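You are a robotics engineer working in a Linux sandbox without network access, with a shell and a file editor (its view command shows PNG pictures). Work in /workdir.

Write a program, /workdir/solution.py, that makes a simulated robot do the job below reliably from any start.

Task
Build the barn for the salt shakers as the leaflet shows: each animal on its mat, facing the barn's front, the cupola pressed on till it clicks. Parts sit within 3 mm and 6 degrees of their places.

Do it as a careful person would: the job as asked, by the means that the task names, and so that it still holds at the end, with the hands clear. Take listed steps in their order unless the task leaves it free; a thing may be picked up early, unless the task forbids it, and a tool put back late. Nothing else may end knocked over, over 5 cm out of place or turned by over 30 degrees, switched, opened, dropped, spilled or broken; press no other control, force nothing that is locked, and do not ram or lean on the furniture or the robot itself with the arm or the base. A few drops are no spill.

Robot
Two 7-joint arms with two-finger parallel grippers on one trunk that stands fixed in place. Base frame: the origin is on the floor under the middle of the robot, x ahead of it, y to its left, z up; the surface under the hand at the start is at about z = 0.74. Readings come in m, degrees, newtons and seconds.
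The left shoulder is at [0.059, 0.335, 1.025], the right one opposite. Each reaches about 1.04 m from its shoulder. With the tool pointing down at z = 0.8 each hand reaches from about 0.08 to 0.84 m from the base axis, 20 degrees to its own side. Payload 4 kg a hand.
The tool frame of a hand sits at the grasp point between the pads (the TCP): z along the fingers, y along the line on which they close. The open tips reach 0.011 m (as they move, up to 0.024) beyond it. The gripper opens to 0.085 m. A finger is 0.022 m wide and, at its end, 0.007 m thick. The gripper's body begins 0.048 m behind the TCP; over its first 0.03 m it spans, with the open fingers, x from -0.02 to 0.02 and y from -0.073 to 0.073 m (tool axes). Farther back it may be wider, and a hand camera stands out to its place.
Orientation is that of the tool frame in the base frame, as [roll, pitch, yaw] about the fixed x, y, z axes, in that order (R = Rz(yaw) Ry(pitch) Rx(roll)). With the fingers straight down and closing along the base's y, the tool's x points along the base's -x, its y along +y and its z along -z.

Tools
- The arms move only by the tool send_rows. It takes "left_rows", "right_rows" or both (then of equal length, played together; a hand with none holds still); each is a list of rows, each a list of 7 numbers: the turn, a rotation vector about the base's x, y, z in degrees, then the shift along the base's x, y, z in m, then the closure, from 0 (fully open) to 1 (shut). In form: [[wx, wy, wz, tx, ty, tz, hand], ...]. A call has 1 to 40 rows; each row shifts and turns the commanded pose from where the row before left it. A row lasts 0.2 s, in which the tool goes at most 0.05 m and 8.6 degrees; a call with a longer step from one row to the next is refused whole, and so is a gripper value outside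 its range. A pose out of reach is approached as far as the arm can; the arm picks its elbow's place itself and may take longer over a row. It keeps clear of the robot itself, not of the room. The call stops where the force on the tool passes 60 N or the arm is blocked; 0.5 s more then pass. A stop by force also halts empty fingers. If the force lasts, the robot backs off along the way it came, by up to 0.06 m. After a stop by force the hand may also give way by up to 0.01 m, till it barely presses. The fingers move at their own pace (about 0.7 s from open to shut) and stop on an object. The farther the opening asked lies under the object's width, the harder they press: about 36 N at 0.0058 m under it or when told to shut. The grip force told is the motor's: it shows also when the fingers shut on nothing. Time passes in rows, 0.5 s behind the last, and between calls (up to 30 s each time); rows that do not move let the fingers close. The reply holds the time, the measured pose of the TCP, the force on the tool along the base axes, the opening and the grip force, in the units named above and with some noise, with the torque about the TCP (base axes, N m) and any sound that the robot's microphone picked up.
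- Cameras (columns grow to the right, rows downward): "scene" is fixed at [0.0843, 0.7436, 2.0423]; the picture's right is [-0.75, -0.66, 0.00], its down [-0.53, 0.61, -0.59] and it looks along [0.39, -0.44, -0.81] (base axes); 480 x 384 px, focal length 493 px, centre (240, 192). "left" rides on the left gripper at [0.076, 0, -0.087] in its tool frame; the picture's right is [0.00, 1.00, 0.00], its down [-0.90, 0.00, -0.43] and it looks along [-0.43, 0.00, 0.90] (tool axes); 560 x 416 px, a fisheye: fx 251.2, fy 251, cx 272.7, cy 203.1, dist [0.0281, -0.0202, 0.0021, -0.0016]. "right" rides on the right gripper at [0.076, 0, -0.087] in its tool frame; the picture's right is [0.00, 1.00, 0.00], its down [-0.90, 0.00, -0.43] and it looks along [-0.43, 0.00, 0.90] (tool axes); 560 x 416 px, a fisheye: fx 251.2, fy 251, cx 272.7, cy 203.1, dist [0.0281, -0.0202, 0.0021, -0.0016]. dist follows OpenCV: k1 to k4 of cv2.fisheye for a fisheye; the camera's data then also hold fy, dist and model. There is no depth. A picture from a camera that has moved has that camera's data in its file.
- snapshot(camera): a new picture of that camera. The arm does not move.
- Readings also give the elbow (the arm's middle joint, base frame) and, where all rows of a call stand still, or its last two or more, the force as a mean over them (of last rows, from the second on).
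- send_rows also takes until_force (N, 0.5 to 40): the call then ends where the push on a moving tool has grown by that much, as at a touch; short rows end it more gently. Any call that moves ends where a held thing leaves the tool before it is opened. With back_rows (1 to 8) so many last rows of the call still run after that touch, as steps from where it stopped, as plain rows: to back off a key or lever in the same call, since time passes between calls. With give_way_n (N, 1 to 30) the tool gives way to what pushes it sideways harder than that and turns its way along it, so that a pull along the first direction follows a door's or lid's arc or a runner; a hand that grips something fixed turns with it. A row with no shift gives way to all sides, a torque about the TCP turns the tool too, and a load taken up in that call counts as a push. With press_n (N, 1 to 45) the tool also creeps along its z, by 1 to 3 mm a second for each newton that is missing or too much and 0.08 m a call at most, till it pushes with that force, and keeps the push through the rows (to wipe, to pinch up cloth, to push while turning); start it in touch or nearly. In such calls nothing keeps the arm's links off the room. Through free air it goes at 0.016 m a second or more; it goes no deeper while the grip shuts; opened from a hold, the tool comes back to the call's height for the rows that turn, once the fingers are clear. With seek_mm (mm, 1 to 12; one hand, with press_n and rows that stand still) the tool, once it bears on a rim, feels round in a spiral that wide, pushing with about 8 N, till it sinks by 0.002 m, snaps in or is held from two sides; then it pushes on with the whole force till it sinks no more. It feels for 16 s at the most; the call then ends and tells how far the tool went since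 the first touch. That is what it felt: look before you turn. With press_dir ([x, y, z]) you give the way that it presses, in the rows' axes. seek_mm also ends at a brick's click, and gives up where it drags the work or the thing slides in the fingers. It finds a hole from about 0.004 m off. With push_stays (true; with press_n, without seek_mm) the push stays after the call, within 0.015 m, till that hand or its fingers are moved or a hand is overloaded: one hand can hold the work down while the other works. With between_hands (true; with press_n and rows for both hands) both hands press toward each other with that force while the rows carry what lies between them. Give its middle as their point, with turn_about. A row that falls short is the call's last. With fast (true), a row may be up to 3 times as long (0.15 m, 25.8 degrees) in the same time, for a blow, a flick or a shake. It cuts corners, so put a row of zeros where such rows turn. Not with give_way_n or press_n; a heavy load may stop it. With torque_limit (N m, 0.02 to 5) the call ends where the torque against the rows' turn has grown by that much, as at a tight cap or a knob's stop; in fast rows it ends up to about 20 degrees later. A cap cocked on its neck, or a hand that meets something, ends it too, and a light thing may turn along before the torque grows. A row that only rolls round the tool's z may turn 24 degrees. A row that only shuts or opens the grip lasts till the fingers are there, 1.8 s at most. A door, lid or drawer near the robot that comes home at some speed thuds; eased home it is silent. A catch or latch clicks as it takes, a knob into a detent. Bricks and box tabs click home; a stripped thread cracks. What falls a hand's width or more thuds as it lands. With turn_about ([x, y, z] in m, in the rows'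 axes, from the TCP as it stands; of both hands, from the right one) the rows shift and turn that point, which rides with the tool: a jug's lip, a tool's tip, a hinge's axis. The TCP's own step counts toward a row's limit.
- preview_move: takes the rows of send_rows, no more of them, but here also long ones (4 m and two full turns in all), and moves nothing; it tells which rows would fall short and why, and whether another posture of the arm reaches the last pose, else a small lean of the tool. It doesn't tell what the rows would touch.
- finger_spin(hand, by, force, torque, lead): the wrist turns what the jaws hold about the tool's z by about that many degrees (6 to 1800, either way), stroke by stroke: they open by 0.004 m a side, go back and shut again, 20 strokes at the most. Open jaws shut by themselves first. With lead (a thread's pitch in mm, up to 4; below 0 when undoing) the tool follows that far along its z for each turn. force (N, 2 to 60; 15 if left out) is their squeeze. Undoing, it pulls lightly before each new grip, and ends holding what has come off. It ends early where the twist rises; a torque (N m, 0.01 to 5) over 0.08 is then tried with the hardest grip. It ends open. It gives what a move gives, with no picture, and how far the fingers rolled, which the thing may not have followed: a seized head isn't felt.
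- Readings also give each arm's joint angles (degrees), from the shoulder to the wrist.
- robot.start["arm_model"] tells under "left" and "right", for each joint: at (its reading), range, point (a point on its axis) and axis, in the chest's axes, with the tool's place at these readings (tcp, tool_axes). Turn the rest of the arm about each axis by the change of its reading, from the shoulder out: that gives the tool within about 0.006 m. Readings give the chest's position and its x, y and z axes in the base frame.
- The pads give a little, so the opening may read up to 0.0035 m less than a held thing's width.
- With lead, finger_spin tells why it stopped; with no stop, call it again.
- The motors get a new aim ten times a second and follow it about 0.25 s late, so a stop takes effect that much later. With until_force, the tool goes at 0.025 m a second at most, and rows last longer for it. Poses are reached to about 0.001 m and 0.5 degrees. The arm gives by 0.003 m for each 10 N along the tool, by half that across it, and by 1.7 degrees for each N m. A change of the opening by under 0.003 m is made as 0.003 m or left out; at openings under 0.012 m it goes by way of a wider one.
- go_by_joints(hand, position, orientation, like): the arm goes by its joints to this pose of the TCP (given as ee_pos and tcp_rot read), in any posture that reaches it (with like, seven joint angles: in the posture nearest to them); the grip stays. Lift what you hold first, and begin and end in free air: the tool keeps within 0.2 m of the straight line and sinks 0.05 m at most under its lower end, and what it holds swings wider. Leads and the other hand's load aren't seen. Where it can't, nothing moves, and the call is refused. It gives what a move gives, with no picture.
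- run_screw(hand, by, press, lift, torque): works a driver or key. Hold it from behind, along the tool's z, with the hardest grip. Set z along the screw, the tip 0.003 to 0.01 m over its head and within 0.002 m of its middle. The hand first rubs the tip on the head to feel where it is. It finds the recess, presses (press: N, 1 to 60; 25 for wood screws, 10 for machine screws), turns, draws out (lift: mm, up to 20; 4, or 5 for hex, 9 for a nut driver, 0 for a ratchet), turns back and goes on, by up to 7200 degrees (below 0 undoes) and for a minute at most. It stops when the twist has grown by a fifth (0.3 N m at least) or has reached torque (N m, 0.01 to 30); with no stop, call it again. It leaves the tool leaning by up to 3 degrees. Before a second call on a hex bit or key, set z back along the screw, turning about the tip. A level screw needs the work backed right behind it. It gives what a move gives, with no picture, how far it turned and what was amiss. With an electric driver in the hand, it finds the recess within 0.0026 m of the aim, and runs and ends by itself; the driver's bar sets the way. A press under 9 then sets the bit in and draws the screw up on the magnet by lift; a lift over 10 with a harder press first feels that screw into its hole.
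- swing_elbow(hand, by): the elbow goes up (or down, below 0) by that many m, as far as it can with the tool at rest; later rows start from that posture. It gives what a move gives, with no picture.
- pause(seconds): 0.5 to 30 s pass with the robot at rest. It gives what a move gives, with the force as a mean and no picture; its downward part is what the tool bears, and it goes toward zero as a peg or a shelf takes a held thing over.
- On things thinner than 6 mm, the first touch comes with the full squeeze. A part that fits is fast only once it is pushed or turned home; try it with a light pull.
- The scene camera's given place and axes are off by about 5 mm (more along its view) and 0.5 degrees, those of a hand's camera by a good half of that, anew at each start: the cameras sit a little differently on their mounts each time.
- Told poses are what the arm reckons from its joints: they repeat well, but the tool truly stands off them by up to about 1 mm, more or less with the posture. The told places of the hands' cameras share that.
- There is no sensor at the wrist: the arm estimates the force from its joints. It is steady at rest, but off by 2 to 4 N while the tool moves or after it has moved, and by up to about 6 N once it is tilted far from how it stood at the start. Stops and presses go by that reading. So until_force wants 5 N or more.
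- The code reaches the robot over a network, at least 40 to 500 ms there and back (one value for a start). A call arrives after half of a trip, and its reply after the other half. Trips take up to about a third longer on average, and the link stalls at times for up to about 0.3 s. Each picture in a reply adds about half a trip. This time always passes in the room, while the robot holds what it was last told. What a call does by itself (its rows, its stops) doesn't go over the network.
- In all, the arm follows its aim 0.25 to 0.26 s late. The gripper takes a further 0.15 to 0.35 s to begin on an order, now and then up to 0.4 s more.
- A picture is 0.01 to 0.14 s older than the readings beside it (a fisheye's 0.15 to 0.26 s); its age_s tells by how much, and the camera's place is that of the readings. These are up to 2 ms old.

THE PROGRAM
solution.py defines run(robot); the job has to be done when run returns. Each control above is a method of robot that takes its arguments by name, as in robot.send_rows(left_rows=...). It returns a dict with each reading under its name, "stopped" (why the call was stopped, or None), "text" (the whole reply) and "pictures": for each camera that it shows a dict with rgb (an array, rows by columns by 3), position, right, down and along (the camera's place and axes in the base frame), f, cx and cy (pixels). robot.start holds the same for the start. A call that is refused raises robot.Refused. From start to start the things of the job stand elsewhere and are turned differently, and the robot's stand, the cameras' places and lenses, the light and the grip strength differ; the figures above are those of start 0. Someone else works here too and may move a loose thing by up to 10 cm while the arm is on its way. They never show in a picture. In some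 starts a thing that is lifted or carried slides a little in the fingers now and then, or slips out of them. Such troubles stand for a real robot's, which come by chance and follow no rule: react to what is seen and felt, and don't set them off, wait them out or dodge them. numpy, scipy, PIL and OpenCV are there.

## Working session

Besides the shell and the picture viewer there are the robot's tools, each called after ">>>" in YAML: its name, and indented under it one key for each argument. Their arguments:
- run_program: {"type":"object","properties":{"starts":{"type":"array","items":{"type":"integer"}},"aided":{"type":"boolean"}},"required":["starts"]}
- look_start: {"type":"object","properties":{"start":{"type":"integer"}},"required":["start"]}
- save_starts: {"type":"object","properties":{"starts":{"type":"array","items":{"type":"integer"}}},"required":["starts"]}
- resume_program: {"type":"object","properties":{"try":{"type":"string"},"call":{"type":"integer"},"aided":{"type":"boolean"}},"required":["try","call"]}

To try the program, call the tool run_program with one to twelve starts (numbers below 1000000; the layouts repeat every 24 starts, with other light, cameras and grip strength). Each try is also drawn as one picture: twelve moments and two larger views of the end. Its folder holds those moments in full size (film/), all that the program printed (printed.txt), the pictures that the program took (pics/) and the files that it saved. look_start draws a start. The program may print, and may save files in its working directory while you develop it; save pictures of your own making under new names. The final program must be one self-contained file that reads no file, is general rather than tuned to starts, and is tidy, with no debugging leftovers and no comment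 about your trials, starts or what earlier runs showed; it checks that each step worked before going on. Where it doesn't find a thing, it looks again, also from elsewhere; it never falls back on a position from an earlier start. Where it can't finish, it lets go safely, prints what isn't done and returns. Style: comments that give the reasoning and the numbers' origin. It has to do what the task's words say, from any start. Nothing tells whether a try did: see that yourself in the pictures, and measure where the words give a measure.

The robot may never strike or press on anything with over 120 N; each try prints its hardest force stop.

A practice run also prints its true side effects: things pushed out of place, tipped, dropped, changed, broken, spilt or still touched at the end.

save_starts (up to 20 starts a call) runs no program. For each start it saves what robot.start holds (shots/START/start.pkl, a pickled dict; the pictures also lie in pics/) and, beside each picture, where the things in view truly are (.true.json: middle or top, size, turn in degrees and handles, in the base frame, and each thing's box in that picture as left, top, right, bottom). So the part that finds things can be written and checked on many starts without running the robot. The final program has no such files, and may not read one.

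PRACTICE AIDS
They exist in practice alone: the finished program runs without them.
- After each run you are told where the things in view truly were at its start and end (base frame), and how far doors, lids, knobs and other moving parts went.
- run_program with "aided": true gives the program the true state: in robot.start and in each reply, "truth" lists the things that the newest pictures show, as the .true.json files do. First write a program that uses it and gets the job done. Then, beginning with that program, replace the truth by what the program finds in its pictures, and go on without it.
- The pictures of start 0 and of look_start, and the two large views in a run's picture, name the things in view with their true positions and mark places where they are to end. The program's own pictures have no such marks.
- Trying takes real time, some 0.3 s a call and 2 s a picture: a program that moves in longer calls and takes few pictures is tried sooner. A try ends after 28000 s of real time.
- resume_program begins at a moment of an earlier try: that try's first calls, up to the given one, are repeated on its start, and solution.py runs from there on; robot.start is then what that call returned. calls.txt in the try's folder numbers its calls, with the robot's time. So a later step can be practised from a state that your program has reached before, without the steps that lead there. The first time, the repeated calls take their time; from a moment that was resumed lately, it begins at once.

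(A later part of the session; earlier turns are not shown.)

```bash
cd /workdir && cat src/e_arm.py src/f_grasps.py
```

```text
# ----------------------------------------------------------------------------
# The arms: what they reach, how they get round things, and the calls that move them.
# ----------------------------------------------------------------------------


class Setback(Exception):
    """Something went wrong that a new look and another try may put right."""


class Missing(Setback):
    """A thing is not where it was thought to be. `last` is its last known pose, if it is not in the scene."""

    def __init__(self, name, why, last=None):
        super().__init__(f"the {name} {why}")
        self.name, self.last = name, last


DOWN = pose(pitch=180)      # a tool that points down, with its camera on the robot's side
REACH = 731                 # shoulder to wrist; 735 would be the stretched arm
CRUISE_GAP = 20             # kept on the way: errors of a far look (3) and of a fast row (5), with room to spare
LOADED_GAP = 28             # and room for a load to slide down in the fingers
NEAR_GAP = 3                # kept in slow, straight moves among things that were seen from close by


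def coordinates(T, near):
    """Position, lean (a level rotation vector) and yaw of a tool, with the yaw within half a turn of `near`."""
    axis = np.cross((0, 0, -1), T[:3, 2])
    lean = axis / (norm(axis) + 1e-12) * angle((0, 0, -1), T[:3, 2])
    yaw = heading(spin(-lean) @ T[:3, :3] @ DOWN[:3, :3])
    return np.array([*T[:3, 3], *lean[:2], near + wrap(yaw - near)])


def tool_at(c):
    return frame(c[:3], spin((c[3], c[4], 0))) @ pose(yaw=c[5]) @ DOWN


class Arm:
    """An arm's geometry, reckoned with the elbow up. The robot swings it outward, which only gives more room."""

    def __init__(self, side):
        self.sign = 1 if side == "left" else -1
        self.shoulder = np.array([59, 335 * self.sign, 1025])
        self.home = pose(370, 490 * self.sign, 1110, 150 * self.sign) @ DOWN     # over the top of anything on the table

    def wrist(self, T):
        """The wrist's centre, from the shoulder."""
        return T[:3, 3] - WRIST_BACK * T[:3, 2] - self.shoulder

    def joints(self, T):
        x, y, z = self.wrist(T)
        span = min(max(math.hypot(x, y, z), 200), UPPER_ARM + FOREARM - 1e-6)
        bearing, rise = math.degrees(math.atan2(y, x)), math.degrees(math.atan2(z, math.hypot(x, y)))
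        j2 = 90 - rise - math.degrees(math.acos((UPPER_ARM ** 2 + span ** 2 - FOREARM ** 2) / (2 * UPPER_ARM * span)))
        j4 = math.degrees(math.acos((span ** 2 - UPPER_ARM ** 2 - FOREARM ** 2) / (2 * UPPER_ARM * FOREARM)))
        R = pose(yaw=bearing, pitch=j2 + j4)[:3, :3].T @ T[:3, :3]
        j5, j6, j7 = (math.degrees(math.atan2(*p)) for p in
                      ((R[1, 2], R[0, 2]), (math.hypot(R[0, 2], R[1, 2]), R[2, 2]), (-R[2, 1], R[2, 0])))
        return [-self.sign * bearing, j2, 0, j4, self.sign * j5, j6, self.sign * j7]

    def ease(self, T):
        """1 for a pose well within all limits, 0 at the edge of one, below 0 beyond it. The joints' ranges are
        cut by what the elbow's outward swing takes; the wrist stays off the trunk and over the table."""
        wrist = self.wrist(T)
        span, (x, y, _) = norm(wrist), wrist + self.shoulder
        if span > REACH:
            return -1
        j5, j6, j7 = self.joints(T)[4:]
        return min(1, (REACH - span) / 50, (span - 280) / 50, (x - 220) / 50, (630 - abs(y)) / 40, (y * self.sign + 260) / 80,
                   (125 - abs(j5)) / 30, (j6 - 10) / 15, (113 - j6) / 10, (j7 + 150) / 25, (172 - j7) / 25)

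    def links(self, T):
        j1, j2, _, j4 = self.joints(T)[:4]
        upper = pose(*self.shoulder, -self.sign * j1, j2)
        return list(zip(LINKS, (upper, upper @ pose(z=UPPER_ARM, pitch=j4))))

    def coordinates(self, T, j7=None):
        """A tool's coordinates, with the yaw counted in whole turns as the last joint has to make them."""
        j1, *_, usual = self.joints(T)
        return coordinates(T, self.sign * (180 - j1 - (usual if j7 is None else j7)))

    def leg(self, a, b, step):
        """Poses between two sets of coordinates, drawn in toward the shoulder where they are out of reach."""
        count = math.ceil(max(norm((b - a)[:3]) / step, (norm((b - a)[3:5]) + abs(b[5] - a[5])) / 8))
        poses = [tool_at(a + (b - a) * (i + 1) / count) for i in range(count)]
        return [shifted(T, self.wrist(T) * min(REACH / norm(self.wrist(T)) - 1, 0)) for T in poses]

    def route(self, start, goal, body, room, cruising, j7=None):
        """The lowest clear way, as three lists of poses: straight up, across, straight down. None if there is none."""
        a, b = self.coordinates(start, j7), self.coordinates(goal)
        rising, sinking = (min(NEAR_GAP, room.gap(body(T), NEAR_GAP + 1) - 1) for T in (start, goal))

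        def clear(poses, gap):
            return all(room.clears(body(T), gap) and self.joints(T)[5] < 115 and norm(self.wrist(T)) > 255 for T in poses)
        for level in np.arange(min(a[2], b[2]), max(a[2], b[2]) + 250, 25):
            top, over = (np.r_[c[:2], max(c[2], level), c[3:]] for c in (a, b))
            up, across, down = self.leg(a, top, 15), self.leg(top, over, 36), self.leg(over, b, 15)
            if clear((up[-1:] or [start]) + across[::-1], cruising) and clear(up, rising) and clear(down, sinking):
                return up, across, down
        return None


class Link:
    """The line to the robot, with its latest readings."""

    def __init__(self, robot):
        self.robot, self.reading = robot, robot.start
        self.clicks = 0

    def call(self, control, **arguments):
        try:
            self.reading = getattr(self.robot, control)(**arguments)
        except self.robot.Refused as refusal:
            raise Setback(f"the robot refused {control}: {refusal}") from None
        self.clicks += any(line.startswith("heard") and ("snap" in line or "click" in line)
                           for line in self.reading["text"].splitlines())
        return self.reading


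class Hand:
    """One hand: its commanded pose and opening, its camera, and the thing that it holds."""

    def __init__(self, link, side):
        self.link, self.side, self.arm = link, side, Arm(side)
        self.aim, self.opening = self.pose, OPEN
        self.mount = MOUNT
        self.load = self.grasp = None       # the name of what it holds, and how

    def read(self, key):
        return self.link.reading[f"{self.side}_{key}"]

    @property
    def pose(self):
        return pose(*np.multiply(self.read("ee_pos"), 1000), *self.read("tcp_rot")[::-1])

    @property
    def width(self):
        return min(1000 * self.read("width"), OPEN)

    @property
    def held(self):
        """The load's pose in the tool frame."""
        return inv(self.grasp.tool)

    def body(self, T, width=None, load=None):
        """All that moves with the tool, at a pose of it: as it is now, or with another opening and (shape, pose) load."""
        if width is None:
            width, load = self.width, self.load and (SHAPES[self.load], self.held)
        things = [(gripper(round(width)), T), (WRIST, T), *self.arm.links(T)]
        return [(load[0], T @ load[1]), *things] if load else things

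    def check_load(self, path=()):
        """The thinnest thing held is 3 thick, so fingers that are nearer than 1.2 are empty.
        On a path, the hand goes on for about two rows after it has lost its load."""
        if self.load and self.width < 1.2:
            name, self.load, path = self.load, None, path or [self.pose]
            row = np.argmin([apart(T, self.pose)[0] for T in path])
            raise Missing(name, "has slipped out of the fingers", path[max(row - 2, 0)] @ self.held)

    def send(self, path, **options):
        """Go through poses, one a row, and tell why the move was stopped, or None."""
        closure = min(max(1 - self.opening / OPEN, 0), 1)
        rows = [[*turn_between(A, B), *(B[:3, 3] - A[:3, 3]) / 1000, closure] for A, B in zip([self.aim, *path], path)]
        for first in range(0, len(rows), 40):
            reply = self.link.call("send_rows", **{f"{self.side}_rows": np.array(rows[first:first + 40]).tolist()}, **options)
            self.aim = self.pose if reply["stopped"] else path[:first + 40][-1]
            if "left the tool" in (reply["stopped"] or ""):
                self.link.call("pause", seconds=1)      # the fingers take 0.7 s to shut
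            self.check_load(path)
            if reply["stopped"]:
                return reply["stopped"]
        return None

    def follow(self, path):
        """Go through free air and come to rest; three still rows let the lag run out."""
        goal = path[-1]
        for _ in range(3):
            stopped = self.send([*path, goal, goal, goal])
            if stopped:
                raise Setback(f"the {self.side} hand was stopped: {stopped}")
            off, turned = apart(self.pose, goal)
            if off < 1.6 and turned < 0.8:
                return
            self.aim = self.pose
            if off > 12 or turned > 6:
                break
            path = between(self.aim, goal, 10, 4)
        raise Setback(f"the {self.side} hand stays {off:.0f} mm and {turned:.0f} degrees off its aim")

    def move(self, goal, step=20):
        self.follow(between(self.aim, goal, step, step / 5))

    def feel(self, path, force=7):
        """Go slowly along a straight path until the tool meets something; tell whether it did.
        The force reading wanders by 2 to 4 N in a move, so less than 7 would stop it for nothing."""
        start, way = self.aim, path[-1][:3, 3] - self.aim[:3, 3]
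        if not self.send([*path, path[-1]], until_force=force):
            return False
        # After a touch the commanded pose lies on the path, as far along as the tool got.
        self.aim = shifted(start, way * ((self.pose - start)[:3, 3] @ way) / (way @ way))
        return True

    def press(self, force, **options):
        """Push straight down for three seconds."""
        self.send([self.aim] * 15, press_n=force, press_dir=[0, 0, -1], **options)
        self.aim = self.pose

    def open_to(self, opening):
        """An opening of 0 grips: the fingers stop on what is between them."""
        self.opening = opening
        self.send([self.aim])

    def snapshot(self):
        """The camera's data, and the tool's pose that goes with them."""
        data = self.link.robot.snapshot(camera=self.side)["pictures"][self.side]
        u, _, v = np.linalg.svd(np.c_[data["right"], data["down"], data["along"]])
        return data, frame(1000 * np.array(data["position"]), u @ v) @ inv(MOUNT)

    def picture(self, shot=None):
        data, tool = shot or self.snapshot()
        return Picture(data, tool @ self.mount, [(gripper(round(self.width)), tool)])

    def calibrate(self, shots):
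        """Find how the camera sits from the open fingers, which stay put in pictures while all else blurs away."""
        data = {**shots[0][0], "rgb": np.mean([data["rgb"] for data, _ in shots], axis=0)}
        found = fit([(gripper(OPEN), np.eye(4))], DOWN, [Picture(data, DOWN @ MOUNT, [])],
                    freedom=(3, 3, 3, 1, 1, 1), levels=(8, 4, 2, 1))
        self.mount = inv(found.pose) @ DOWN @ MOUNT


# ----------------------------------------------------------------------------
# Grasps, in each thing's own frame.
# ----------------------------------------------------------------------------

FEEL_FROM = 8       # a felt grasp is approached to this height, and from there straight down


class Grasp(collections.namedtuple("Grasp", "tool width cost up settled", defaults=(None, None))):
    """The tool's pose with the fingers shut on a width. A felt grasp takes a thing by so little that its depth
    is found by touch; `up` is the way out of it. One that tips the thing as it closes turns into `settled`."""

    @property
    def felt(self):
        return self.up is not None

    def ready(self, rise=FEEL_FROM):
        return shifted(self.tool, rise * self.up) if self.felt else self.tool


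FROM_ABOVE, ALL_ROUND = range(-90, 91, 15), range(-180, 180, 20)


def bites(centre, width, past, turns=(0,), sides=(0,), leans=FROM_ABOVE, cost=0):
    """Grasps whose fingertips go `past` a centre, closing along y turned by `turns` and tipped by `sides`."""
    return [Grasp(pose(*centre, turn, roll=side) @ pose(pitch=-lean) @ pose(yaw=flip) @ DOWN @ pose(z=past - tip_reach(width)),
                  width, cost + abs(side) / 40 + abs(lean) / 300)
            for turn, side, lean, flip in itertools.product(turns, sides, leans, (0, 180))]


def pinches(top, width, depth, leans, cost=0):
    """Felt grasps that close along x, with the pads' lowest edge at a depth under the level frame `top`
    and the middle of what they touch right under it. The pads' ends are flat to 7.9 either side;
    as they lean, that middle moves out to their low corner."""
    grasps = []
    for lean, flip in itertools.product(leans, (90, -90)):
        tips = top @ pose(z=-depth, roll=lean) @ pose(y=7.9 * np.sign(lean))
        tips = shifted(tips, -top[:3, 1] * (inv(top) @ tips)[1, 3] * max(1 - abs(lean) / (4.5 * depth), 0))
        grasps.append(Grasp(tips @ pose(yaw=flip) @ DOWN @ pose(z=-tip_reach(width)), width, cost + abs(lean) / 60, top[:3, 2]))
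    return grasps


def plate_bites(offsets, heights, thickness):
    """Bites on a plate's faces, with the fingertips down to one of some heights: the first is the firmest."""
    return [grasp for x in offsets for rank, z in enumerate(heights)
            for grasp in bites((x, 0, z + 7), thickness, 7, cost=abs(x) / 100 + 0.3 * rank)]


def tipping_bites(offsets, z, top, thickness):
    """Bites that tip a plate about its foot, as its slots allow, which gains 7 of reach for each degree.
    Tipped about any other line, it would jerk the loose rack and topple its neighbours."""
    return [Grasp(pose(roll=side) @ bite.tool, thickness + 2 * top * math.sin(math.radians(abs(side))),
                  bite.cost + 0.6 + abs(side) / 6, settled=bite)
            for bite in plate_bites(offsets, (z,), thickness) for side in (-10, -6, 6, 10)]


def vane_pinches(roll):
    """The lying vane's collar is 6.2 over the table. Pads that keep to the stem's side of it leave the arrow free
    for the other hand. Where something stands in their way, the collar's other side or the arrow's ends have to do."""
    return (pinches(pose(z=-3, roll=-roll), 12, 6.4, (-8, 0, 8))
            + pinches(pose(z=1, roll=-roll), 12, 5.8, (-32, -20, 20, 32), cost=0.3)
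            + pinches(pose(z=5.5, roll=-roll), 12, 4.9, (-8, 0, 8), cost=0.6)
            + pinches(pose(z=ARROW_Z, roll=-roll), 52.2, 2.4, (-10, 0, 10), cost=1.4))


VANE_ROLL = 100         # it lies on its collar and the edge of its arrow
GRASPS = {
    # The base has nothing to hold but the 74.2 between two slots; the fingers go 6.4 into them.
    BASE: [grasp for x in (0, -STALL, STALL) for grasp in
           pinches(pose(x), 74.2, 6.3, range(-36, 37, 6), cost=1.5 * abs(x) / STALL)],
    BACK_WALL: plate_bites((0, -30, 30, -60, 60, -90, 90), (56, 68), 8) + tipping_bites((0, -30, 30, -60, 60), 68, 89, 8),
    END_WALL: plate_bites((0, -18, 18), (62, 72), 8),
    DIVIDER: plate_bites((0, -14, 14), (22, 35), 8),
    GATE: plate_bites((0, -19, 19, -23, 23), (6, 17), 6) + [g for y in (-4, -7) for g in bites((0, y, 15), 67.6, 9, turns=(90,))],
    GABLE: plate_bites((0,), (72, 82), 6) + tipping_bites((0,), 82, 108.5, 6),
    RAIL: plate_bites((0, -12, 12, -16, 16, -68, 68), (3, 9), 6),
    LOFT: bites((0, 0, 13), 10, 10, turns=(90,)) + bites((0, 0, 16), 10, 8, turns=(90,), cost=0.3)
    + bites((0, 0, 16), 40, 8, cost=0.9),
    ROOF: bites((0, 0, 130), 32, 10, turns=(90,)) + bites((0, 0, 133), 32, 7, turns=(0, 90), cost=0.2)
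    + bites((0, 0, 135), 32, 5, turns=(0, 90), cost=0.5),
    # The knuckles stand 32 proud of the pads and the walls only 37 from a mat's middle: outer animals go by the head.
    COW: bites((0, 5, 30.2), 29.5, 12, turns=(90,)) + bites((0, -17.9, 46.4), 23.7, 5, sides=(18,))
    + bites((0, -17.9, 46.4), 23.7, 9, sides=(18,), cost=-0.2),
    PIG: bites((0, 2, 22.8), 30, 15, turns=(90,)) + bites((0, 2, 22.8), 30, 7, turns=(90,), cost=0.3),
    RABBIT: bites((0, -5.7, 66), 19.6, 15, turns=(90,)) + bites((0, -5.7, 66), 19.6, 7, turns=(90,), cost=0.3)
    + bites((0, -7.5, 59), 5.8, 8, sides=(-15,), cost=0.8),
    HEN: bites((0, -12.8, 54.6), 15.8, 15, turns=(90,)) + bites((0, -12.8, 54.6), 15.8, 7, turns=(90,), cost=0.3),
    OWL: bites((0, 2.5, 27.4), 40.4, 13, turns=(90,)) + bites((0, 2.5, 27.4), 40.4, 5, turns=(90,), cost=0.3)
    + bites((0, 0, 50), 34.7, 3, turns=(90, 60, 120), cost=0.8),
    CUPOLA: bites((0, 0, 23), 32, 16, turns=range(0, 180, 30)),
    # Lying, the vane is taken by its collar; standing, by the faces of its arrow.
    VANE: vane_pinches(VANE_ROLL) + bites((-15, 0, ARROW_Z), 3, 8) + bites((-19, 0, ARROW_Z), 3, 6, cost=0.2)
    + bites((17, 0, ARROW_Z), 3, 7, cost=0.5),
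}


def edge_pinches(spots, thickness):
    """A plate that lies flat is taken by two opposite edges, at spots (x, z, width, turn from the plate's x)."""
    return [grasp for (x, z, width, turn), side in itertools.product(spots, (1, -1)) for grasp in
            pinches(pose(x, side * thickness / 2, z, roll=-90 * side) @ pose(yaw=turn), width, thickness, (-20, 0, 20))]


def rim_bites(spots, thickness):
    """A plate that leans on something is taken by whichever edge stands free, at spots (x, z)."""
    return [grasp for x, z in spots for grasp in bites((x, 0, z), thickness, 6, leans=ALL_ROUND, cost=0.5)]


def clasps(shape, centre):
    """Bites from all sides on a rounded thing, wherever the pads meet it at nearly opposite points."""
    grasps, skin = [], shape.skin(2.5)
    for bite in bites(centre, OPEN, 6, range(0, 180, 45), range(-60, 91, 30), ALL_ROUND):
        tips = bite.tool @ pose(z=tip_reach(OPEN))
        points = apply(inv(tips), skin)
        points = points[(np.abs(points[:, 0]) < 11) & (points[:, 2] < 0)]
        low, high = points[:, 1].min(), points[:, 1].max()
        a, b = points[points[:, 1] < low + 1].mean(0), points[points[:, 1] > high - 1].mean(0)
        askew, width = angle(b - a, (0, 1, 0)), high - low
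        # Within 15 degrees the pads hold even if their friction is only 0.3.
        if askew < 15 and width < 72 and max(a[2], b[2]) < -2:
            grasps.append(Grasp(tips @ pose(y=(low + high) / 2, z=-tip_reach(width)), width, 0.5 + askew / 15))
    return grasps


@functools.lru_cache(maxsize=None)
def spare_grasps(shape):
    """More grasps, for a thing that has fallen. Plates wider than the hand have only their tabs to pinch."""
    if shape in (*ANIMALS.values(), CUPOLA):
        return clasps(shape, shape.skin(2.5).mean(0))
    return {
        BACK_WALL: edge_pinches([(x, -13, 30, 0) for x in (-STALL, STALL)], 8)
        + rim_bites([(-116, 45), (116, 45), (0, 12), (0, 77)], 8),
        END_WALL: edge_pinches([(0, z, 72, 0) for z in (30, 45)], 8) + rim_bites([(-24, 45), (24, 45), (0, 4)], 8),
        DIVIDER: edge_pinches([(0, z, 72, 0) for z in (12, 25)], 8) + rim_bites([(-24, 25), (24, 25), (0, 4)], 8),
        GATE: edge_pinches([(0, 12, 67.6, 0), (-27, 14, 28, 90), (27, 14, 28, 90)], 6) + rim_bites([(-22, 14), (22, 14), (0, 2)], 6),
        GABLE: edge_pinches([(x, -13, 30, 0) for x in (-50, 50)], 6) + rim_bites([(-70, 35), (70, 35), (0, 12)], 6),
        RAIL: edge_pinches([(x, 11, 22, 90) for x in (0, -77, 77)], 6) + rim_bites([(-73, 11), (73, 11), (0, 8)], 6),
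        LOFT: [grasp for x, y in ((-126, 0), (126, 0), (0, -39), (0, 39)) for grasp in
               bites((x, y, -6), LOFT_THICK, 6, sides=(90,), leans=ALL_ROUND, cost=-1.5)],
        ROOF: [grasp for x in (-EAVE_X, EAVE_X) for y in (-36, 0, 36) for grasp in
               bites((x, y, 6), 16, 3, turns=(90,), leans=ALL_ROUND, cost=0.5)],
        VANE: vane_pinches(-VANE_ROLL) + rim_bites([(-20, ARROW_Z), (18, ARROW_Z)], 3),
    }.get(shape, [])


# ----------------------------------------------------------------------------
# The choice of hand and grasp.
# ----------------------------------------------------------------------------

Access = collections.namedtuple("Access", "opening margin retreat")
# A hand's share of a carry: it takes the thing to the goal with this index, or to a meeting, where it hands it over.
Plan = collections.namedtuple("Plan", "cost hand grasp goal meeting then", defaults=(None, None))

CLEAR = 16          # lifted by this, a part's tabs (10) are well out of their slots
HOVER = 26          # and from this height they still clear them after a slide in the fingers
LEAST_GAP = 1.5     # three times what a close look errs by


def bare_hand(tool, width):
    return [(gripper(round(width)), tool), (WRIST, tool)]


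def access(name, T, grasp, room):
    """How the fingers best get to and from a grasp on a thing at T, or None: their opening, the
    least gap on the way, and how far back along the tool the hand is free to open fully."""
    tool, itself = T @ grasp.ready(), Room([] if name == "base" else [(SHAPES[name], T)])

    def hand(width, back):
        return bare_hand(tool @ pose(z=-back), width)
    # Shut to within 2 of the thing on either side, the fingers must not have met another part of it yet.
    if not (itself.clears(hand(grasp.width + 4, 0), 1) and room.clears(hand(grasp.width, 0), 1)):
        return None
    margin, opening = LEAST_GAP, None
    # Under 13 the gripper would open by way of a wider opening. The base's slots leave 1 of play a side.
    for width in (76.3,) if name == "base" else np.clip(grasp.width + np.array([7, 10, 14, 20]), 13, OPEN):
        way = [part for back in (0, 8, 18, 30, 45) for part in hand(width, back)]
        least = itself.gap(way, room.gap(way, 8))
        if least > margin:
            margin, opening = least, width
    retreat = next((back for back in (70, 90, 120) if opening and room.clears(hand(OPEN, back), 15)), None)
    return Access(opening, margin, retreat) if retreat else None


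def tightness(way):
    return (max(7 - way.margin, 0) / 4) ** 2 if way else math.inf


def effort(arm, tool):
    """What speaks against working with the tool there: little ease, or much lean."""
    lean = angle(tool[:3, 2], (0, 0, -1))
    if lean > 66 or arm.ease(tool) < 0:
        return math.inf
    ease = min(arm.ease(tool), arm.ease(raised(tool, 30)), arm.ease(tool @ pose(z=-70)) + 0.1)
    return 1 - ease + (lean / 50) ** 2 if ease >= 0 else math.inf


def hover(name, goal, room):
    """Where a thing waits over its goal: a little to one side if it would else brush past a neighbour."""
    def clearance(T):
        return room.gap([(SHAPES[name], T)], 5.5)
    return max((raised(goal, HOVER) @ pose(x, y) for x, y in ((0, 0), (0, -7), (7, 0), (-7, 0), (0, 7))), key=clearance)


class Carry:
    """The ways to carry a thing from its start to one of some goals."""

    def __init__(self, hands, name, start, goals, room, grasps=None):
        self.hands, self.name, self.start, self.goals, self.room = hands, name, start, goals, room
        self.grasps = grasps or GRASPS[SHAPES[name]]
        self.tightness = functools.lru_cache(maxsize=None)(
            lambda index, number: tightness(access(name, start if number is None else goals[number], self.grasps[index], room)))

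    def takings(self):
        """(cost, grasp's index, hand) wherever a hand reaches a grasp at the start."""
        for (index, grasp), hand in itertools.product(enumerate(self.grasps), self.hands):
            tool = self.start @ grasp.tool
            cost = grasp.cost + effort(hand.arm, tool)
            if cost < math.inf:
                # Stretched farther than 815, an arm may be blocked when it tries to raise the base's 5 N.
                yield cost + 4 * (self.name == "base" and norm((tool[:3, 3] - hand.arm.shoulder)[:2]) > 815), index, hand

    def passable(self, hand, grasp, start, end):
        body = functools.partial(hand.body, width=grasp.width, load=(SHAPES[self.name], inv(grasp.tool)))
        return hand.arm.route(start @ grasp.tool, end @ grasp.tool, body, self.room, LOADED_GAP) is not None

    def direct(self):
        """The best plan for one hand, or None."""
        options = [(cost + effort(hand.arm, goal @ self.grasps[index].tool), index, number, hand)
                   for cost, index, hand in self.takings() for number, goal in enumerate(self.goals)]
        best, plan = math.inf, None
        for cost, index, number, hand in sorted(options, key=lambda option: option[0]):
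            if cost >= best:
                break
            cost += self.tightness(index, None)
            if cost < best and cost + self.tightness(index, number) < best and self.passable(
                    hand, self.grasps[index], raised(self.start, CLEAR), hover(self.name, self.goals[number], self.room)):
                best = cost + self.tightness(index, number)
                plan = Plan(best, hand, self.grasps[index], number)
        return plan

    def relayed(self, spots):
        """A plan in which one hand picks the thing up and the other takes it over above one of some spots, or None."""
        puttings = [(grasp.cost + effort(hand.arm, goal @ grasp.tool), index, number, hand)
                    for index, grasp in enumerate(self.grasps) if not (grasp.felt or grasp.settled)
                    for number, goal in enumerate(self.goals) for hand in self.hands]

        def best(options, tight):
            reached = sorted((option for option in options if option[0] < math.inf), key=lambda option: option[0])
            rated = ((option[0] + tight(*option[1:-1]), *option[1:]) for option in reached[:400])
            return list(itertools.islice((option for option in rated if option[0] < math.inf), 80))
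        pairs = []
        for (taking, first, giver), (putting, second, number, taker) in itertools.product(
                best(self.takings(), lambda index: self.tightness(index, None)), best(puttings, self.tightness)):
            # The wrists need some 65 degrees between them; beyond 125 the tools would have to lean too far.
            spread = angle(self.grasps[first].tool[:3, 2], self.grasps[second].tool[:3, 2])
            if giver is not taker and 65 < spread < 125:
                pairs.append((taking + putting + (spread / 70) ** 2, first, second, number, giver, taker))
        crowding = functools.lru_cache(maxsize=None)(lambda i, j: self.crowding(self.grasps[i], self.grasps[j]))
        roomy = ((cost + crowding(first, second), first, second, *rest)
                 for cost, first, second, *rest in sorted(pairs, key=lambda pair: pair[0])[:600])
        roomy = itertools.islice((pair for pair in roomy if pair[0] < math.inf), 40)
        for cost, first, second, number, giver, taker in sorted(roomy, key=lambda pair: pair[0]):
            plan = Plan(cost, giver, self.grasps[first], number, None, Plan(cost, taker, self.grasps[second], number))
            meeting = self.meeting(plan, spots)
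            if meeting is not None:
                return plan._replace(meeting=meeting)
        return None

    def crowding(self, given, taken):
        """What speaks against both hands holding the thing at once: one has to get in, and the other out."""
        cost = tightness(access(self.name, np.eye(4), taken, Room(bare_hand(given.tool, given.width))))
        if cost == math.inf:
            return cost
        return cost + tightness(access(self.name, np.eye(4), given._replace(up=None), Room(bare_hand(taken.tool, taken.width))))

    def meeting(self, plan, spots):
        """The thing's pose for a handover: low over free table, with each hand coming down from its own side."""
        shares, shape = (plan, plan.then), SHAPES[self.name]
        a, b = (share.grasp.tool[:3, 2] for share in shares)
        up, leftward = -unit(a + b), plan.hand.arm.sign * unit(b - a)
        square = inv(frame(shape.middle, np.c_[np.cross(leftward, up), leftward, up]))
        options = []
        for yaw, pitch, roll in itertools.product((0, -30, 30, -60, 60), (0, -25), (0, -20, 20)):
            turned = pose(yaw=yaw, pitch=pitch, roll=roll) @ square
            lowest = TABLE_Z - apply(turned, shape.corners)[:, 2].min()
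            for (crowded, x, y), high in itertools.product(spots, (70, 140, 230)):
                T = shifted(turned, (x, y, lowest + high))
                cost = crowded / 2 + high / 150 + effort(plan.hand.arm, T @ plan.grasp.tool)
                if cost < math.inf:
                    options.append((cost + effort(plan.then.hand.arm, T @ plan.then.grasp.tool), len(options), T))
        for _, _, T in sorted(option for option in options if option[0] < math.inf)[:150]:
            there, back = ([share.hand.body(T @ share.grasp.tool @ pose(z=-by), OPEN) for share in shares] for by in (0, 70))
            if (self.room.clears([(shape, T), *there[0], *there[1], *back[0], *back[1]], LOADED_GAP)
                    and Room(there[0][2:]).clears(there[1], 40) and Room(there[1][2:]).clears(there[0], 40)
                    and self.passable(plan.hand, plan.grasp, raised(self.start, CLEAR), T)
                    and self.passable(plan.then.hand, plan.then.grasp, T, hover(self.name, self.goals[plan.goal], self.room))):
                return T
        return None
```

```bash
cd /workdir && cat src/g_scene.py
```

```text
# ----------------------------------------------------------------------------
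# The scene: where each thing is thought to be, and how that is kept up to date.
# ----------------------------------------------------------------------------

# How each loose thing rests on the table, in the order of the search: large and plain things first.
RESTS = {"rack": pose(z=TABLE_Z + 16), "base": pose(z=TABLE_Z + 20), "loft": pose(z=TABLE_Z + LOFT_THICK),
         "roof": pose(z=TABLE_Z + TAB), "leaflet": pose(z=TABLE_Z + 6, roll=-30),
         **dict.fromkeys(("owl", "hen", "pig", "cupola", "rabbit", "cow"), pose(z=TABLE_Z)),
         "vane": pose(z=TABLE_Z + 6.2, roll=VANE_ROLL)}
# From close by, a thing in its place has a presence of 0.5 to 0.9, and an empty place one under 0.35.
THERE = 0.43
# The boards repeat themselves, though: the base laid one stall off still has 0.63.
SURELY_THERE = dict.fromkeys(("base", "loft"), 0.68)
CAMERA_ERROR = (0.6, 0.6, 0.6, 0.15, 0.15, 0.15)       # the arm's 1 mm at most, and what calibrating leaves
FALLEN = (30, 30, 15, 25, 25, 30)
TABLE_MIDDLE = np.array([600, 0])
ELBOW_ROOM = 18     # left between the barn and what waits beside it; the knuckles overhang the base by 14
# Where the hands look from to see it all, as (x, y to the hand's own side, z, yaw, lean): they cover the table twice.
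SURVEY = {"left": [(500, 360, 1040, 15, 0), (660, 330, 1120, 90, 0), (520, 120, 1040, 0, 0)],
          "right": [(500, 360, 1040, -15, 0), (680, 330, 1050, -15, 15), (660, 30, 1050, 0, 20), (500, 30, 1040, 0, 0)]}


def kit(name):
    """A thing as it is at the start, as (shape, pose) parts: the rack is full."""
    inmates = RACK_PLACES if name == "rack" else {}
    return [(SHAPES[name], np.eye(4)), *((SHAPES[part], pose(*at)) for part, at in inmates.items())]


def placed(parts, T):
    return [(shape, T @ place) for shape, place in parts]


def tumbles(name, tilts):
    """Ways for a thing to lie on the table: with a face (1), an edge (2) or a corner (3) of its frame's cube up."""
    turns = [inv(aimed(np.zeros(3), np.array(up))) for up in itertools.product((-1, 0, 1), repeat=3) if np.count_nonzero(up) in tilts]
    return [raised(T, TABLE_Z - bounds([(SHAPES[name], T)])[0][2]) for T in turns]


def tippings(name):
    """Ways for a thing to be about as it was. In its slots a plate can lean by 30 degrees, or tip onto a corner."""
    if name not in RACK_PLACES:
        return [np.eye(4)]
    corners = [pose(x) @ pose(pitch=np.sign(x) * tip) @ pose(-x) for x in (-20, 20) for tip in (18, 36) if SHAPES[name].high[0] < 40]
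    return [pose(roll=lean) for lean in range(-30, 31, 10)] + [pose(roll=lean) @ T for T in corners for lean in (-12, 12)]


def likeliest(findings):
    return max(findings, key=lambda found: found[0], default=(0, None))


class Scene:
    def __init__(self):
        self.poses, self.supports = {}, {}      # a thing without a support rests on the table, or where it fell
        self.extent = None                      # two corners of a rectangle that is known to be table
        self.enough = dict(SURELY_THERE)        # the presence asked of a thing, where that is not THERE
        self.doubted = {}                       # the presence that a thing had when it was last missed

    def copy(self):
        twin = copy.copy(self)
        twin.poses, twin.supports = dict(self.poses), dict(self.supports)
        return twin

    def add(self, name, T, support=None):
        self.poses[name], self.supports[name] = T, support

    def enter(self, name, T):
        """Add a thing as it is at the start. The table stands square to the
        robot, so the rectangle round all that stands on it is part of it."""
        self.add(name, T)
        for part, at in RACK_PLACES.items() if name == "rack" else ():
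            self.add(part, T @ pose(*at), name)
        if name != "leaflet":
            corners = np.array([*bounds([(SHAPES[name], T)]), *(self.extent or ())])
            self.extent = corners.min(0), corners.max(0)

    def remove(self, name):
        del self.poses[name], self.supports[name]

    def stack(self, name):
        """A thing and all that stands on it."""
        return [name] + [top for other, support in self.supports.items() if support == name for top in self.stack(other)]

    def foot(self, name):
        return self.foot(self.supports[name]) if self.supports[name] else name

    def things(self, but=()):
        return [(SHAPES[name], T) for name, T in self.poses.items() if name not in but]

    def parts(self, name):
        return [(SHAPES[top], inv(self.poses[name]) @ self.poses[top]) for top in self.stack(name)]

    def move(self, name, T):
        by = T @ inv(self.poses[name])
        for top in self.stack(name):
            self.poses[top] = by @ self.poses[top]

    def room(self, but=()):
        return Room([TABLE, *self.things(but)])

    def rack_place(self, name):
        return self.poses["rack"] @ pose(*RACK_PLACES[name])

    def fallen(self, name):
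        """Whether a thing has no support and does not rest on the table as it should."""
        rest = RESTS.get(name)
        return not self.supports[name] and (rest is None or not np.allclose(self.poses[name][2], rest[2], atol=0.01))

    def spots(self, step, but=(), more=()):
        """Free places on the table, as (cost, x, y): the cost is for being near to things or to the table's edge."""
        room, probe = Room([*self.things(but), *more]), Shape(lathe([(25, 0), (25, 200)], RED, sides=8))
        low, high = (corner[:2] for corner in self.extent)
        for x, y in itertools.product(np.arange(low[0] + 15, min(high[0] - 15, 740), step), np.arange(low[1] + 15, high[1] - 15, step)):
            gap = room.gap([(probe, pose(x, y, TABLE_Z))], min(60, *((x, y) - low + 20), *(high + 20 - (x, y))))
            if gap > ELBOW_ROOM:
                yield ((60 - gap) / 20) ** 2, x, y

    def refit(self, name, pictures, loads=(), levels=(5, 3, 1.7, 1)):
        """Correct where a thing stands on the table; tell whether the pictures let it be about where it was."""
        old, parts, others = self.poses[name], self.parts(name), [*self.things(self.stack(name)), *loads]
        T = fit(parts, old, pictures, others, levels=levels).pose
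        if not within(old, T, 8, 15):       # too far to be trusted: it may have caught on something else
            T = old
        seen = presence(placed(parts, T), pictures, others)
        if seen >= max(THERE, self.enough.get(name, THERE)):
            self.move(name, T)
            return True
        self.doubted[name] = presence(placed(parts, T), pictures, others, doubt=1)
        return self.doubted[name] >= self.enough.get(name, THERE)

    def shows(self, name, pictures, but=()):
        """Whether the pictures let a thing be where it is thought to be, give or take the play in a slot."""
        thing, others = [(SHAPES[name], np.eye(4))], self.things([name, *but])
        T = fit(thing, self.poses[name], pictures, others, (1, 1, 1, 1, 1, 1), levels=(3, 1.7)).pose
        self.doubted[name] = presence(placed(thing, T), pictures, others, doubt=1)
        return self.doubted[name] >= min(THERE, self.enough.get(name, THERE))

    def align(self, support, pictures, loads=()):
        """Take out what each camera's told pose is off by, so that whatever
        is then measured in the pictures is measured from this support."""
        others = [*self.things(self.stack(support)), *loads]
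        for picture in pictures:
            camera = picture.camera
            parts = placed(self.parts(support), inv(camera) @ self.poses[support])
            picture.move(camera @ inv(fit(parts, camera, [picture], others, CAMERA_ERROR, levels=(1.7, 1)).pose))

    def search(self, name, pictures, centre, reach, but=()):
        """(presence, pose) of the likeliest place where a thing rests on the table as it should, within reach of a centre."""
        parts = self.parts(name) if name in self.poses else kit(name)
        known = self.things([*self.stack(name), *but])
        room, large = Room(known), SHAPES[name].radius > 180
        guesses = candidates(parts, [RESTS[name]], pictures, known, centre, reach)
        guesses = itertools.islice((T for T, _ in guesses if room.clears(placed(parts, T), -8)), 4)
        fitted = (fit(parts, guess, pictures, known, levels=(6, 3, 1.7) if large else (3, 1.7)).pose for guess in guesses)
        return likeliest((presence(placed(parts, T), pictures, known), T) for T in fitted if room.clears(placed(parts, T), -3))

    def search_fallen(self, name, pictures, centre, reach, tilts, but=()):
        """The same for a thing that may lie any way up (see `tumbles`), on the table or on other things."""
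        shape = SHAPES[name]
        parts, known = [(shape, np.eye(4))], self.things([name, *but])
        room = Room([TABLE, *known])

        def refined(guess):
            T = fit(parts, guess, pictures, known, FALLEN, levels=(3, 1.7, 1.7, 1)).pose
            # It has to rest on something, and it reaches into nothing but a slot.
            return presence(placed(parts, T), pictures, known) * (-TAB - 1 < room.gap(placed(parts, T), 8) < 6), T
        guesses = [] if tilts or name not in self.poses else [self.poses[name] @ tip for tip in tippings(name)]
        for T, eye in candidates(parts, tumbles(name, tilts), pictures, known, centre, reach)[:16] if tilts else ():
            # Where the table's level is taken up by other things, it is nearer to the camera that saw it.
            way = unit(eye - apply(T, shape.middle))
            guesses += itertools.islice((U for U in (shifted(T, way * by) for by in range(0, 200, 6))
                                         if room.clears(placed(parts, U), -5)), 1)
        rough = sorted((fit(parts, T, pictures, known, FALLEN, levels=(6, 4, 3)) for T in guesses), key=lambda found: -found.score)
        best = likeliest(refined(found.pose) for found in rough[:5])
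        if tilts and best[0] > 0.3 and shape in (END_WALL, DIVIDER, GATE, RAIL):     # only the tabs tell their tops from their feet
            face = best[1] @ pose(z=WALL_HIGH / 2 if shape is END_WALL else shape.high[2] / 2)
            best = likeliest([best, refined(face @ pose(pitch=180) @ inv(face) @ best[1])])
        return best

    def locate(self, name, pictures, centre, reach, but=(), quick=False):
        """Search for a thing, in the less likely ways of lying only as long as it is not plainly seen. Tell whether it was found."""
        best = self.search(name, pictures, centre, reach, but) if name in RESTS else (0, None)
        for tilts in () if name in ("rack", "base") else [()] if quick else [(), (1,), (2, 3)]:
            if best[0] < (0.75 if name in RACK_PLACES else 0.65):
                seen, T = self.search_fallen(name, pictures, centre, reach, tilts, but)
                # With more freedom a fit is always a little better, and among so many ways to lie a false one can reach 0.5.
                best = (seen, T) if seen > max(best[0] + 0.05, 0.53 * bool(tilts)) else best
        found = best[0] >= (0.6 if quick else THERE)
        if found:
            self.note(name, best[1])
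        return found

    def note(self, name, T):
        """Put a thing where a search has found it."""
        if name not in self.poses:
            return self.enter(name, T)
        old, support, doubted = self.poses[name], None, self.doubted.pop(name, 1)
        if name in RACK_PLACES:         # a plate looks the same from both faces
            T = min((T, T @ pose(yaw=180)), key=lambda twin: apart(old, twin)[1])
        if within(old, T, 3, 181 if name == "cupola" else 6):
            # It was there all along, in a glare perhaps. Less will have to do in close pictures of it.
            self.enough[name] = min(self.enough.get(name, THERE), 0.75 * doubted)
            support = self.supports[name]
        if name in RACK_PLACES and within(T, self.rack_place(name), 3, 3):
            T, support = self.rack_place(name), "rack"
        self.supports[name] = support
        self.move(name, T)

    def take_stock(self, name, pictures, reach):
        """Search for a thing round where it was, and for those on or near it that may have been knocked. Tell whether it was found."""
        def middle(thing):
            return apply(self.poses[thing], SHAPES[thing].middle)[:2]

        def near(thing):
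            return thing not in (name, "leaflet", "rack", "base") and (
                thing in self.stack(name) or norm(middle(thing) - middle(name)) < 100 + SHAPES[thing].radius)
        before = list(filter(near, self.poses))
        upset = [other for other in before if other not in self.stack(name) and not self.shows(other, pictures, [name])]
        # Those that have hardly moved are quickly found, and then their edges mislead the search no more.
        upset = [other for other in upset if not self.locate(other, pictures, middle(other), 30, [name, *upset], quick=True)]
        if not self.locate(name, pictures, middle(name), reach, upset):
            return False
        upset = [other for other in self.poses if (other in before or near(other)) and not self.shows(other, pictures)]
        for index, other in enumerate(upset):
            self.locate(other, pictures, middle(other), 100, upset[index + 1:])
        return True


def viewpoints(hand, targets, others, unlike, allowed):
    """Up to three tool poses, best first, from which a hand's camera sees much of some things,
    and from another side than the cameras at the places `unlike`."""
    low, high = bounds(targets)
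    centre, size = (low + high) / 2, norm(high - low) / 2
    now = hand.aim @ hand.mount

    def worth(eye, hiders):
        pitch = size / norm(centre - eye) / 14
        owner = draw(View(aimed(eye, centre), pitch, -16 * pitch, -16 * pitch, 33, 33), targets + hiders)[2]
        baseline = min((min(angle(eye - centre, side * (old - centre)) for side in (1, -1)) for old in unlike), default=90)
        return math.sqrt(np.sum((owner >= 0) & (owner < len(targets)))) * pitch * min(baseline / 50, 1)

    def tool_for(eye):
        # The things are to appear over the fingers: in the picture's middle, or to one side of it.
        tools = [aimed(eye, centre) @ pose(yaw=roll) @ pose(roll=-8) @ pose(pitch=aside) @ inv(hand.mount)
                 for roll in range(0, 360, 30) for aside in (0, -28, 28)]
        eased = [(hand.arm.ease(T), T) for T in tools]
        usable = sorted(((apart(hand.aim, T)[1] / 120 - ease, index) for index, (ease, T) in enumerate(eased) if ease > 0.2 and T[2, 2] < -0.3))
        return next((tools[index] for _, index in usable[:6] if allowed(tools[index])), None)

    found = []
    ahead = apply(inv(now), centre)
    if ahead[2] > 0 and abs(ahead[0]) < 0.7 * ahead[2] and -0.5 < ahead[1] / ahead[2] < 0.1 and allowed(hand.aim):
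        found.append((1.5 * worth(now[:3, 3], others + hand.body(hand.aim)[:1]), hand.aim))       # staying saves a move
    eyes = [centre + pose(yaw=bearing, pitch=-rise)[:3, 0] * (size + distance)
            for bearing in range(0, 360, 24) for rise in (20, 40, 60, 85) for distance in (140, 210, 290)]
    tools = ((worth(eye, []), eye) for eye in eyes if norm(eye - hand.arm.shoulder) < REACH + 230)
    for bound, eye in sorted(tools, key=lambda option: -option[0]):
        if len(found) >= 3 and bound <= found[0][0]:
            break
        tool = tool_for(eye)
        if tool is not None:
            found = sorted([*found, (worth(eye, others), tool)], key=lambda option: -option[0])
    return [tool for value, tool in found[:3] if value > 0]
```

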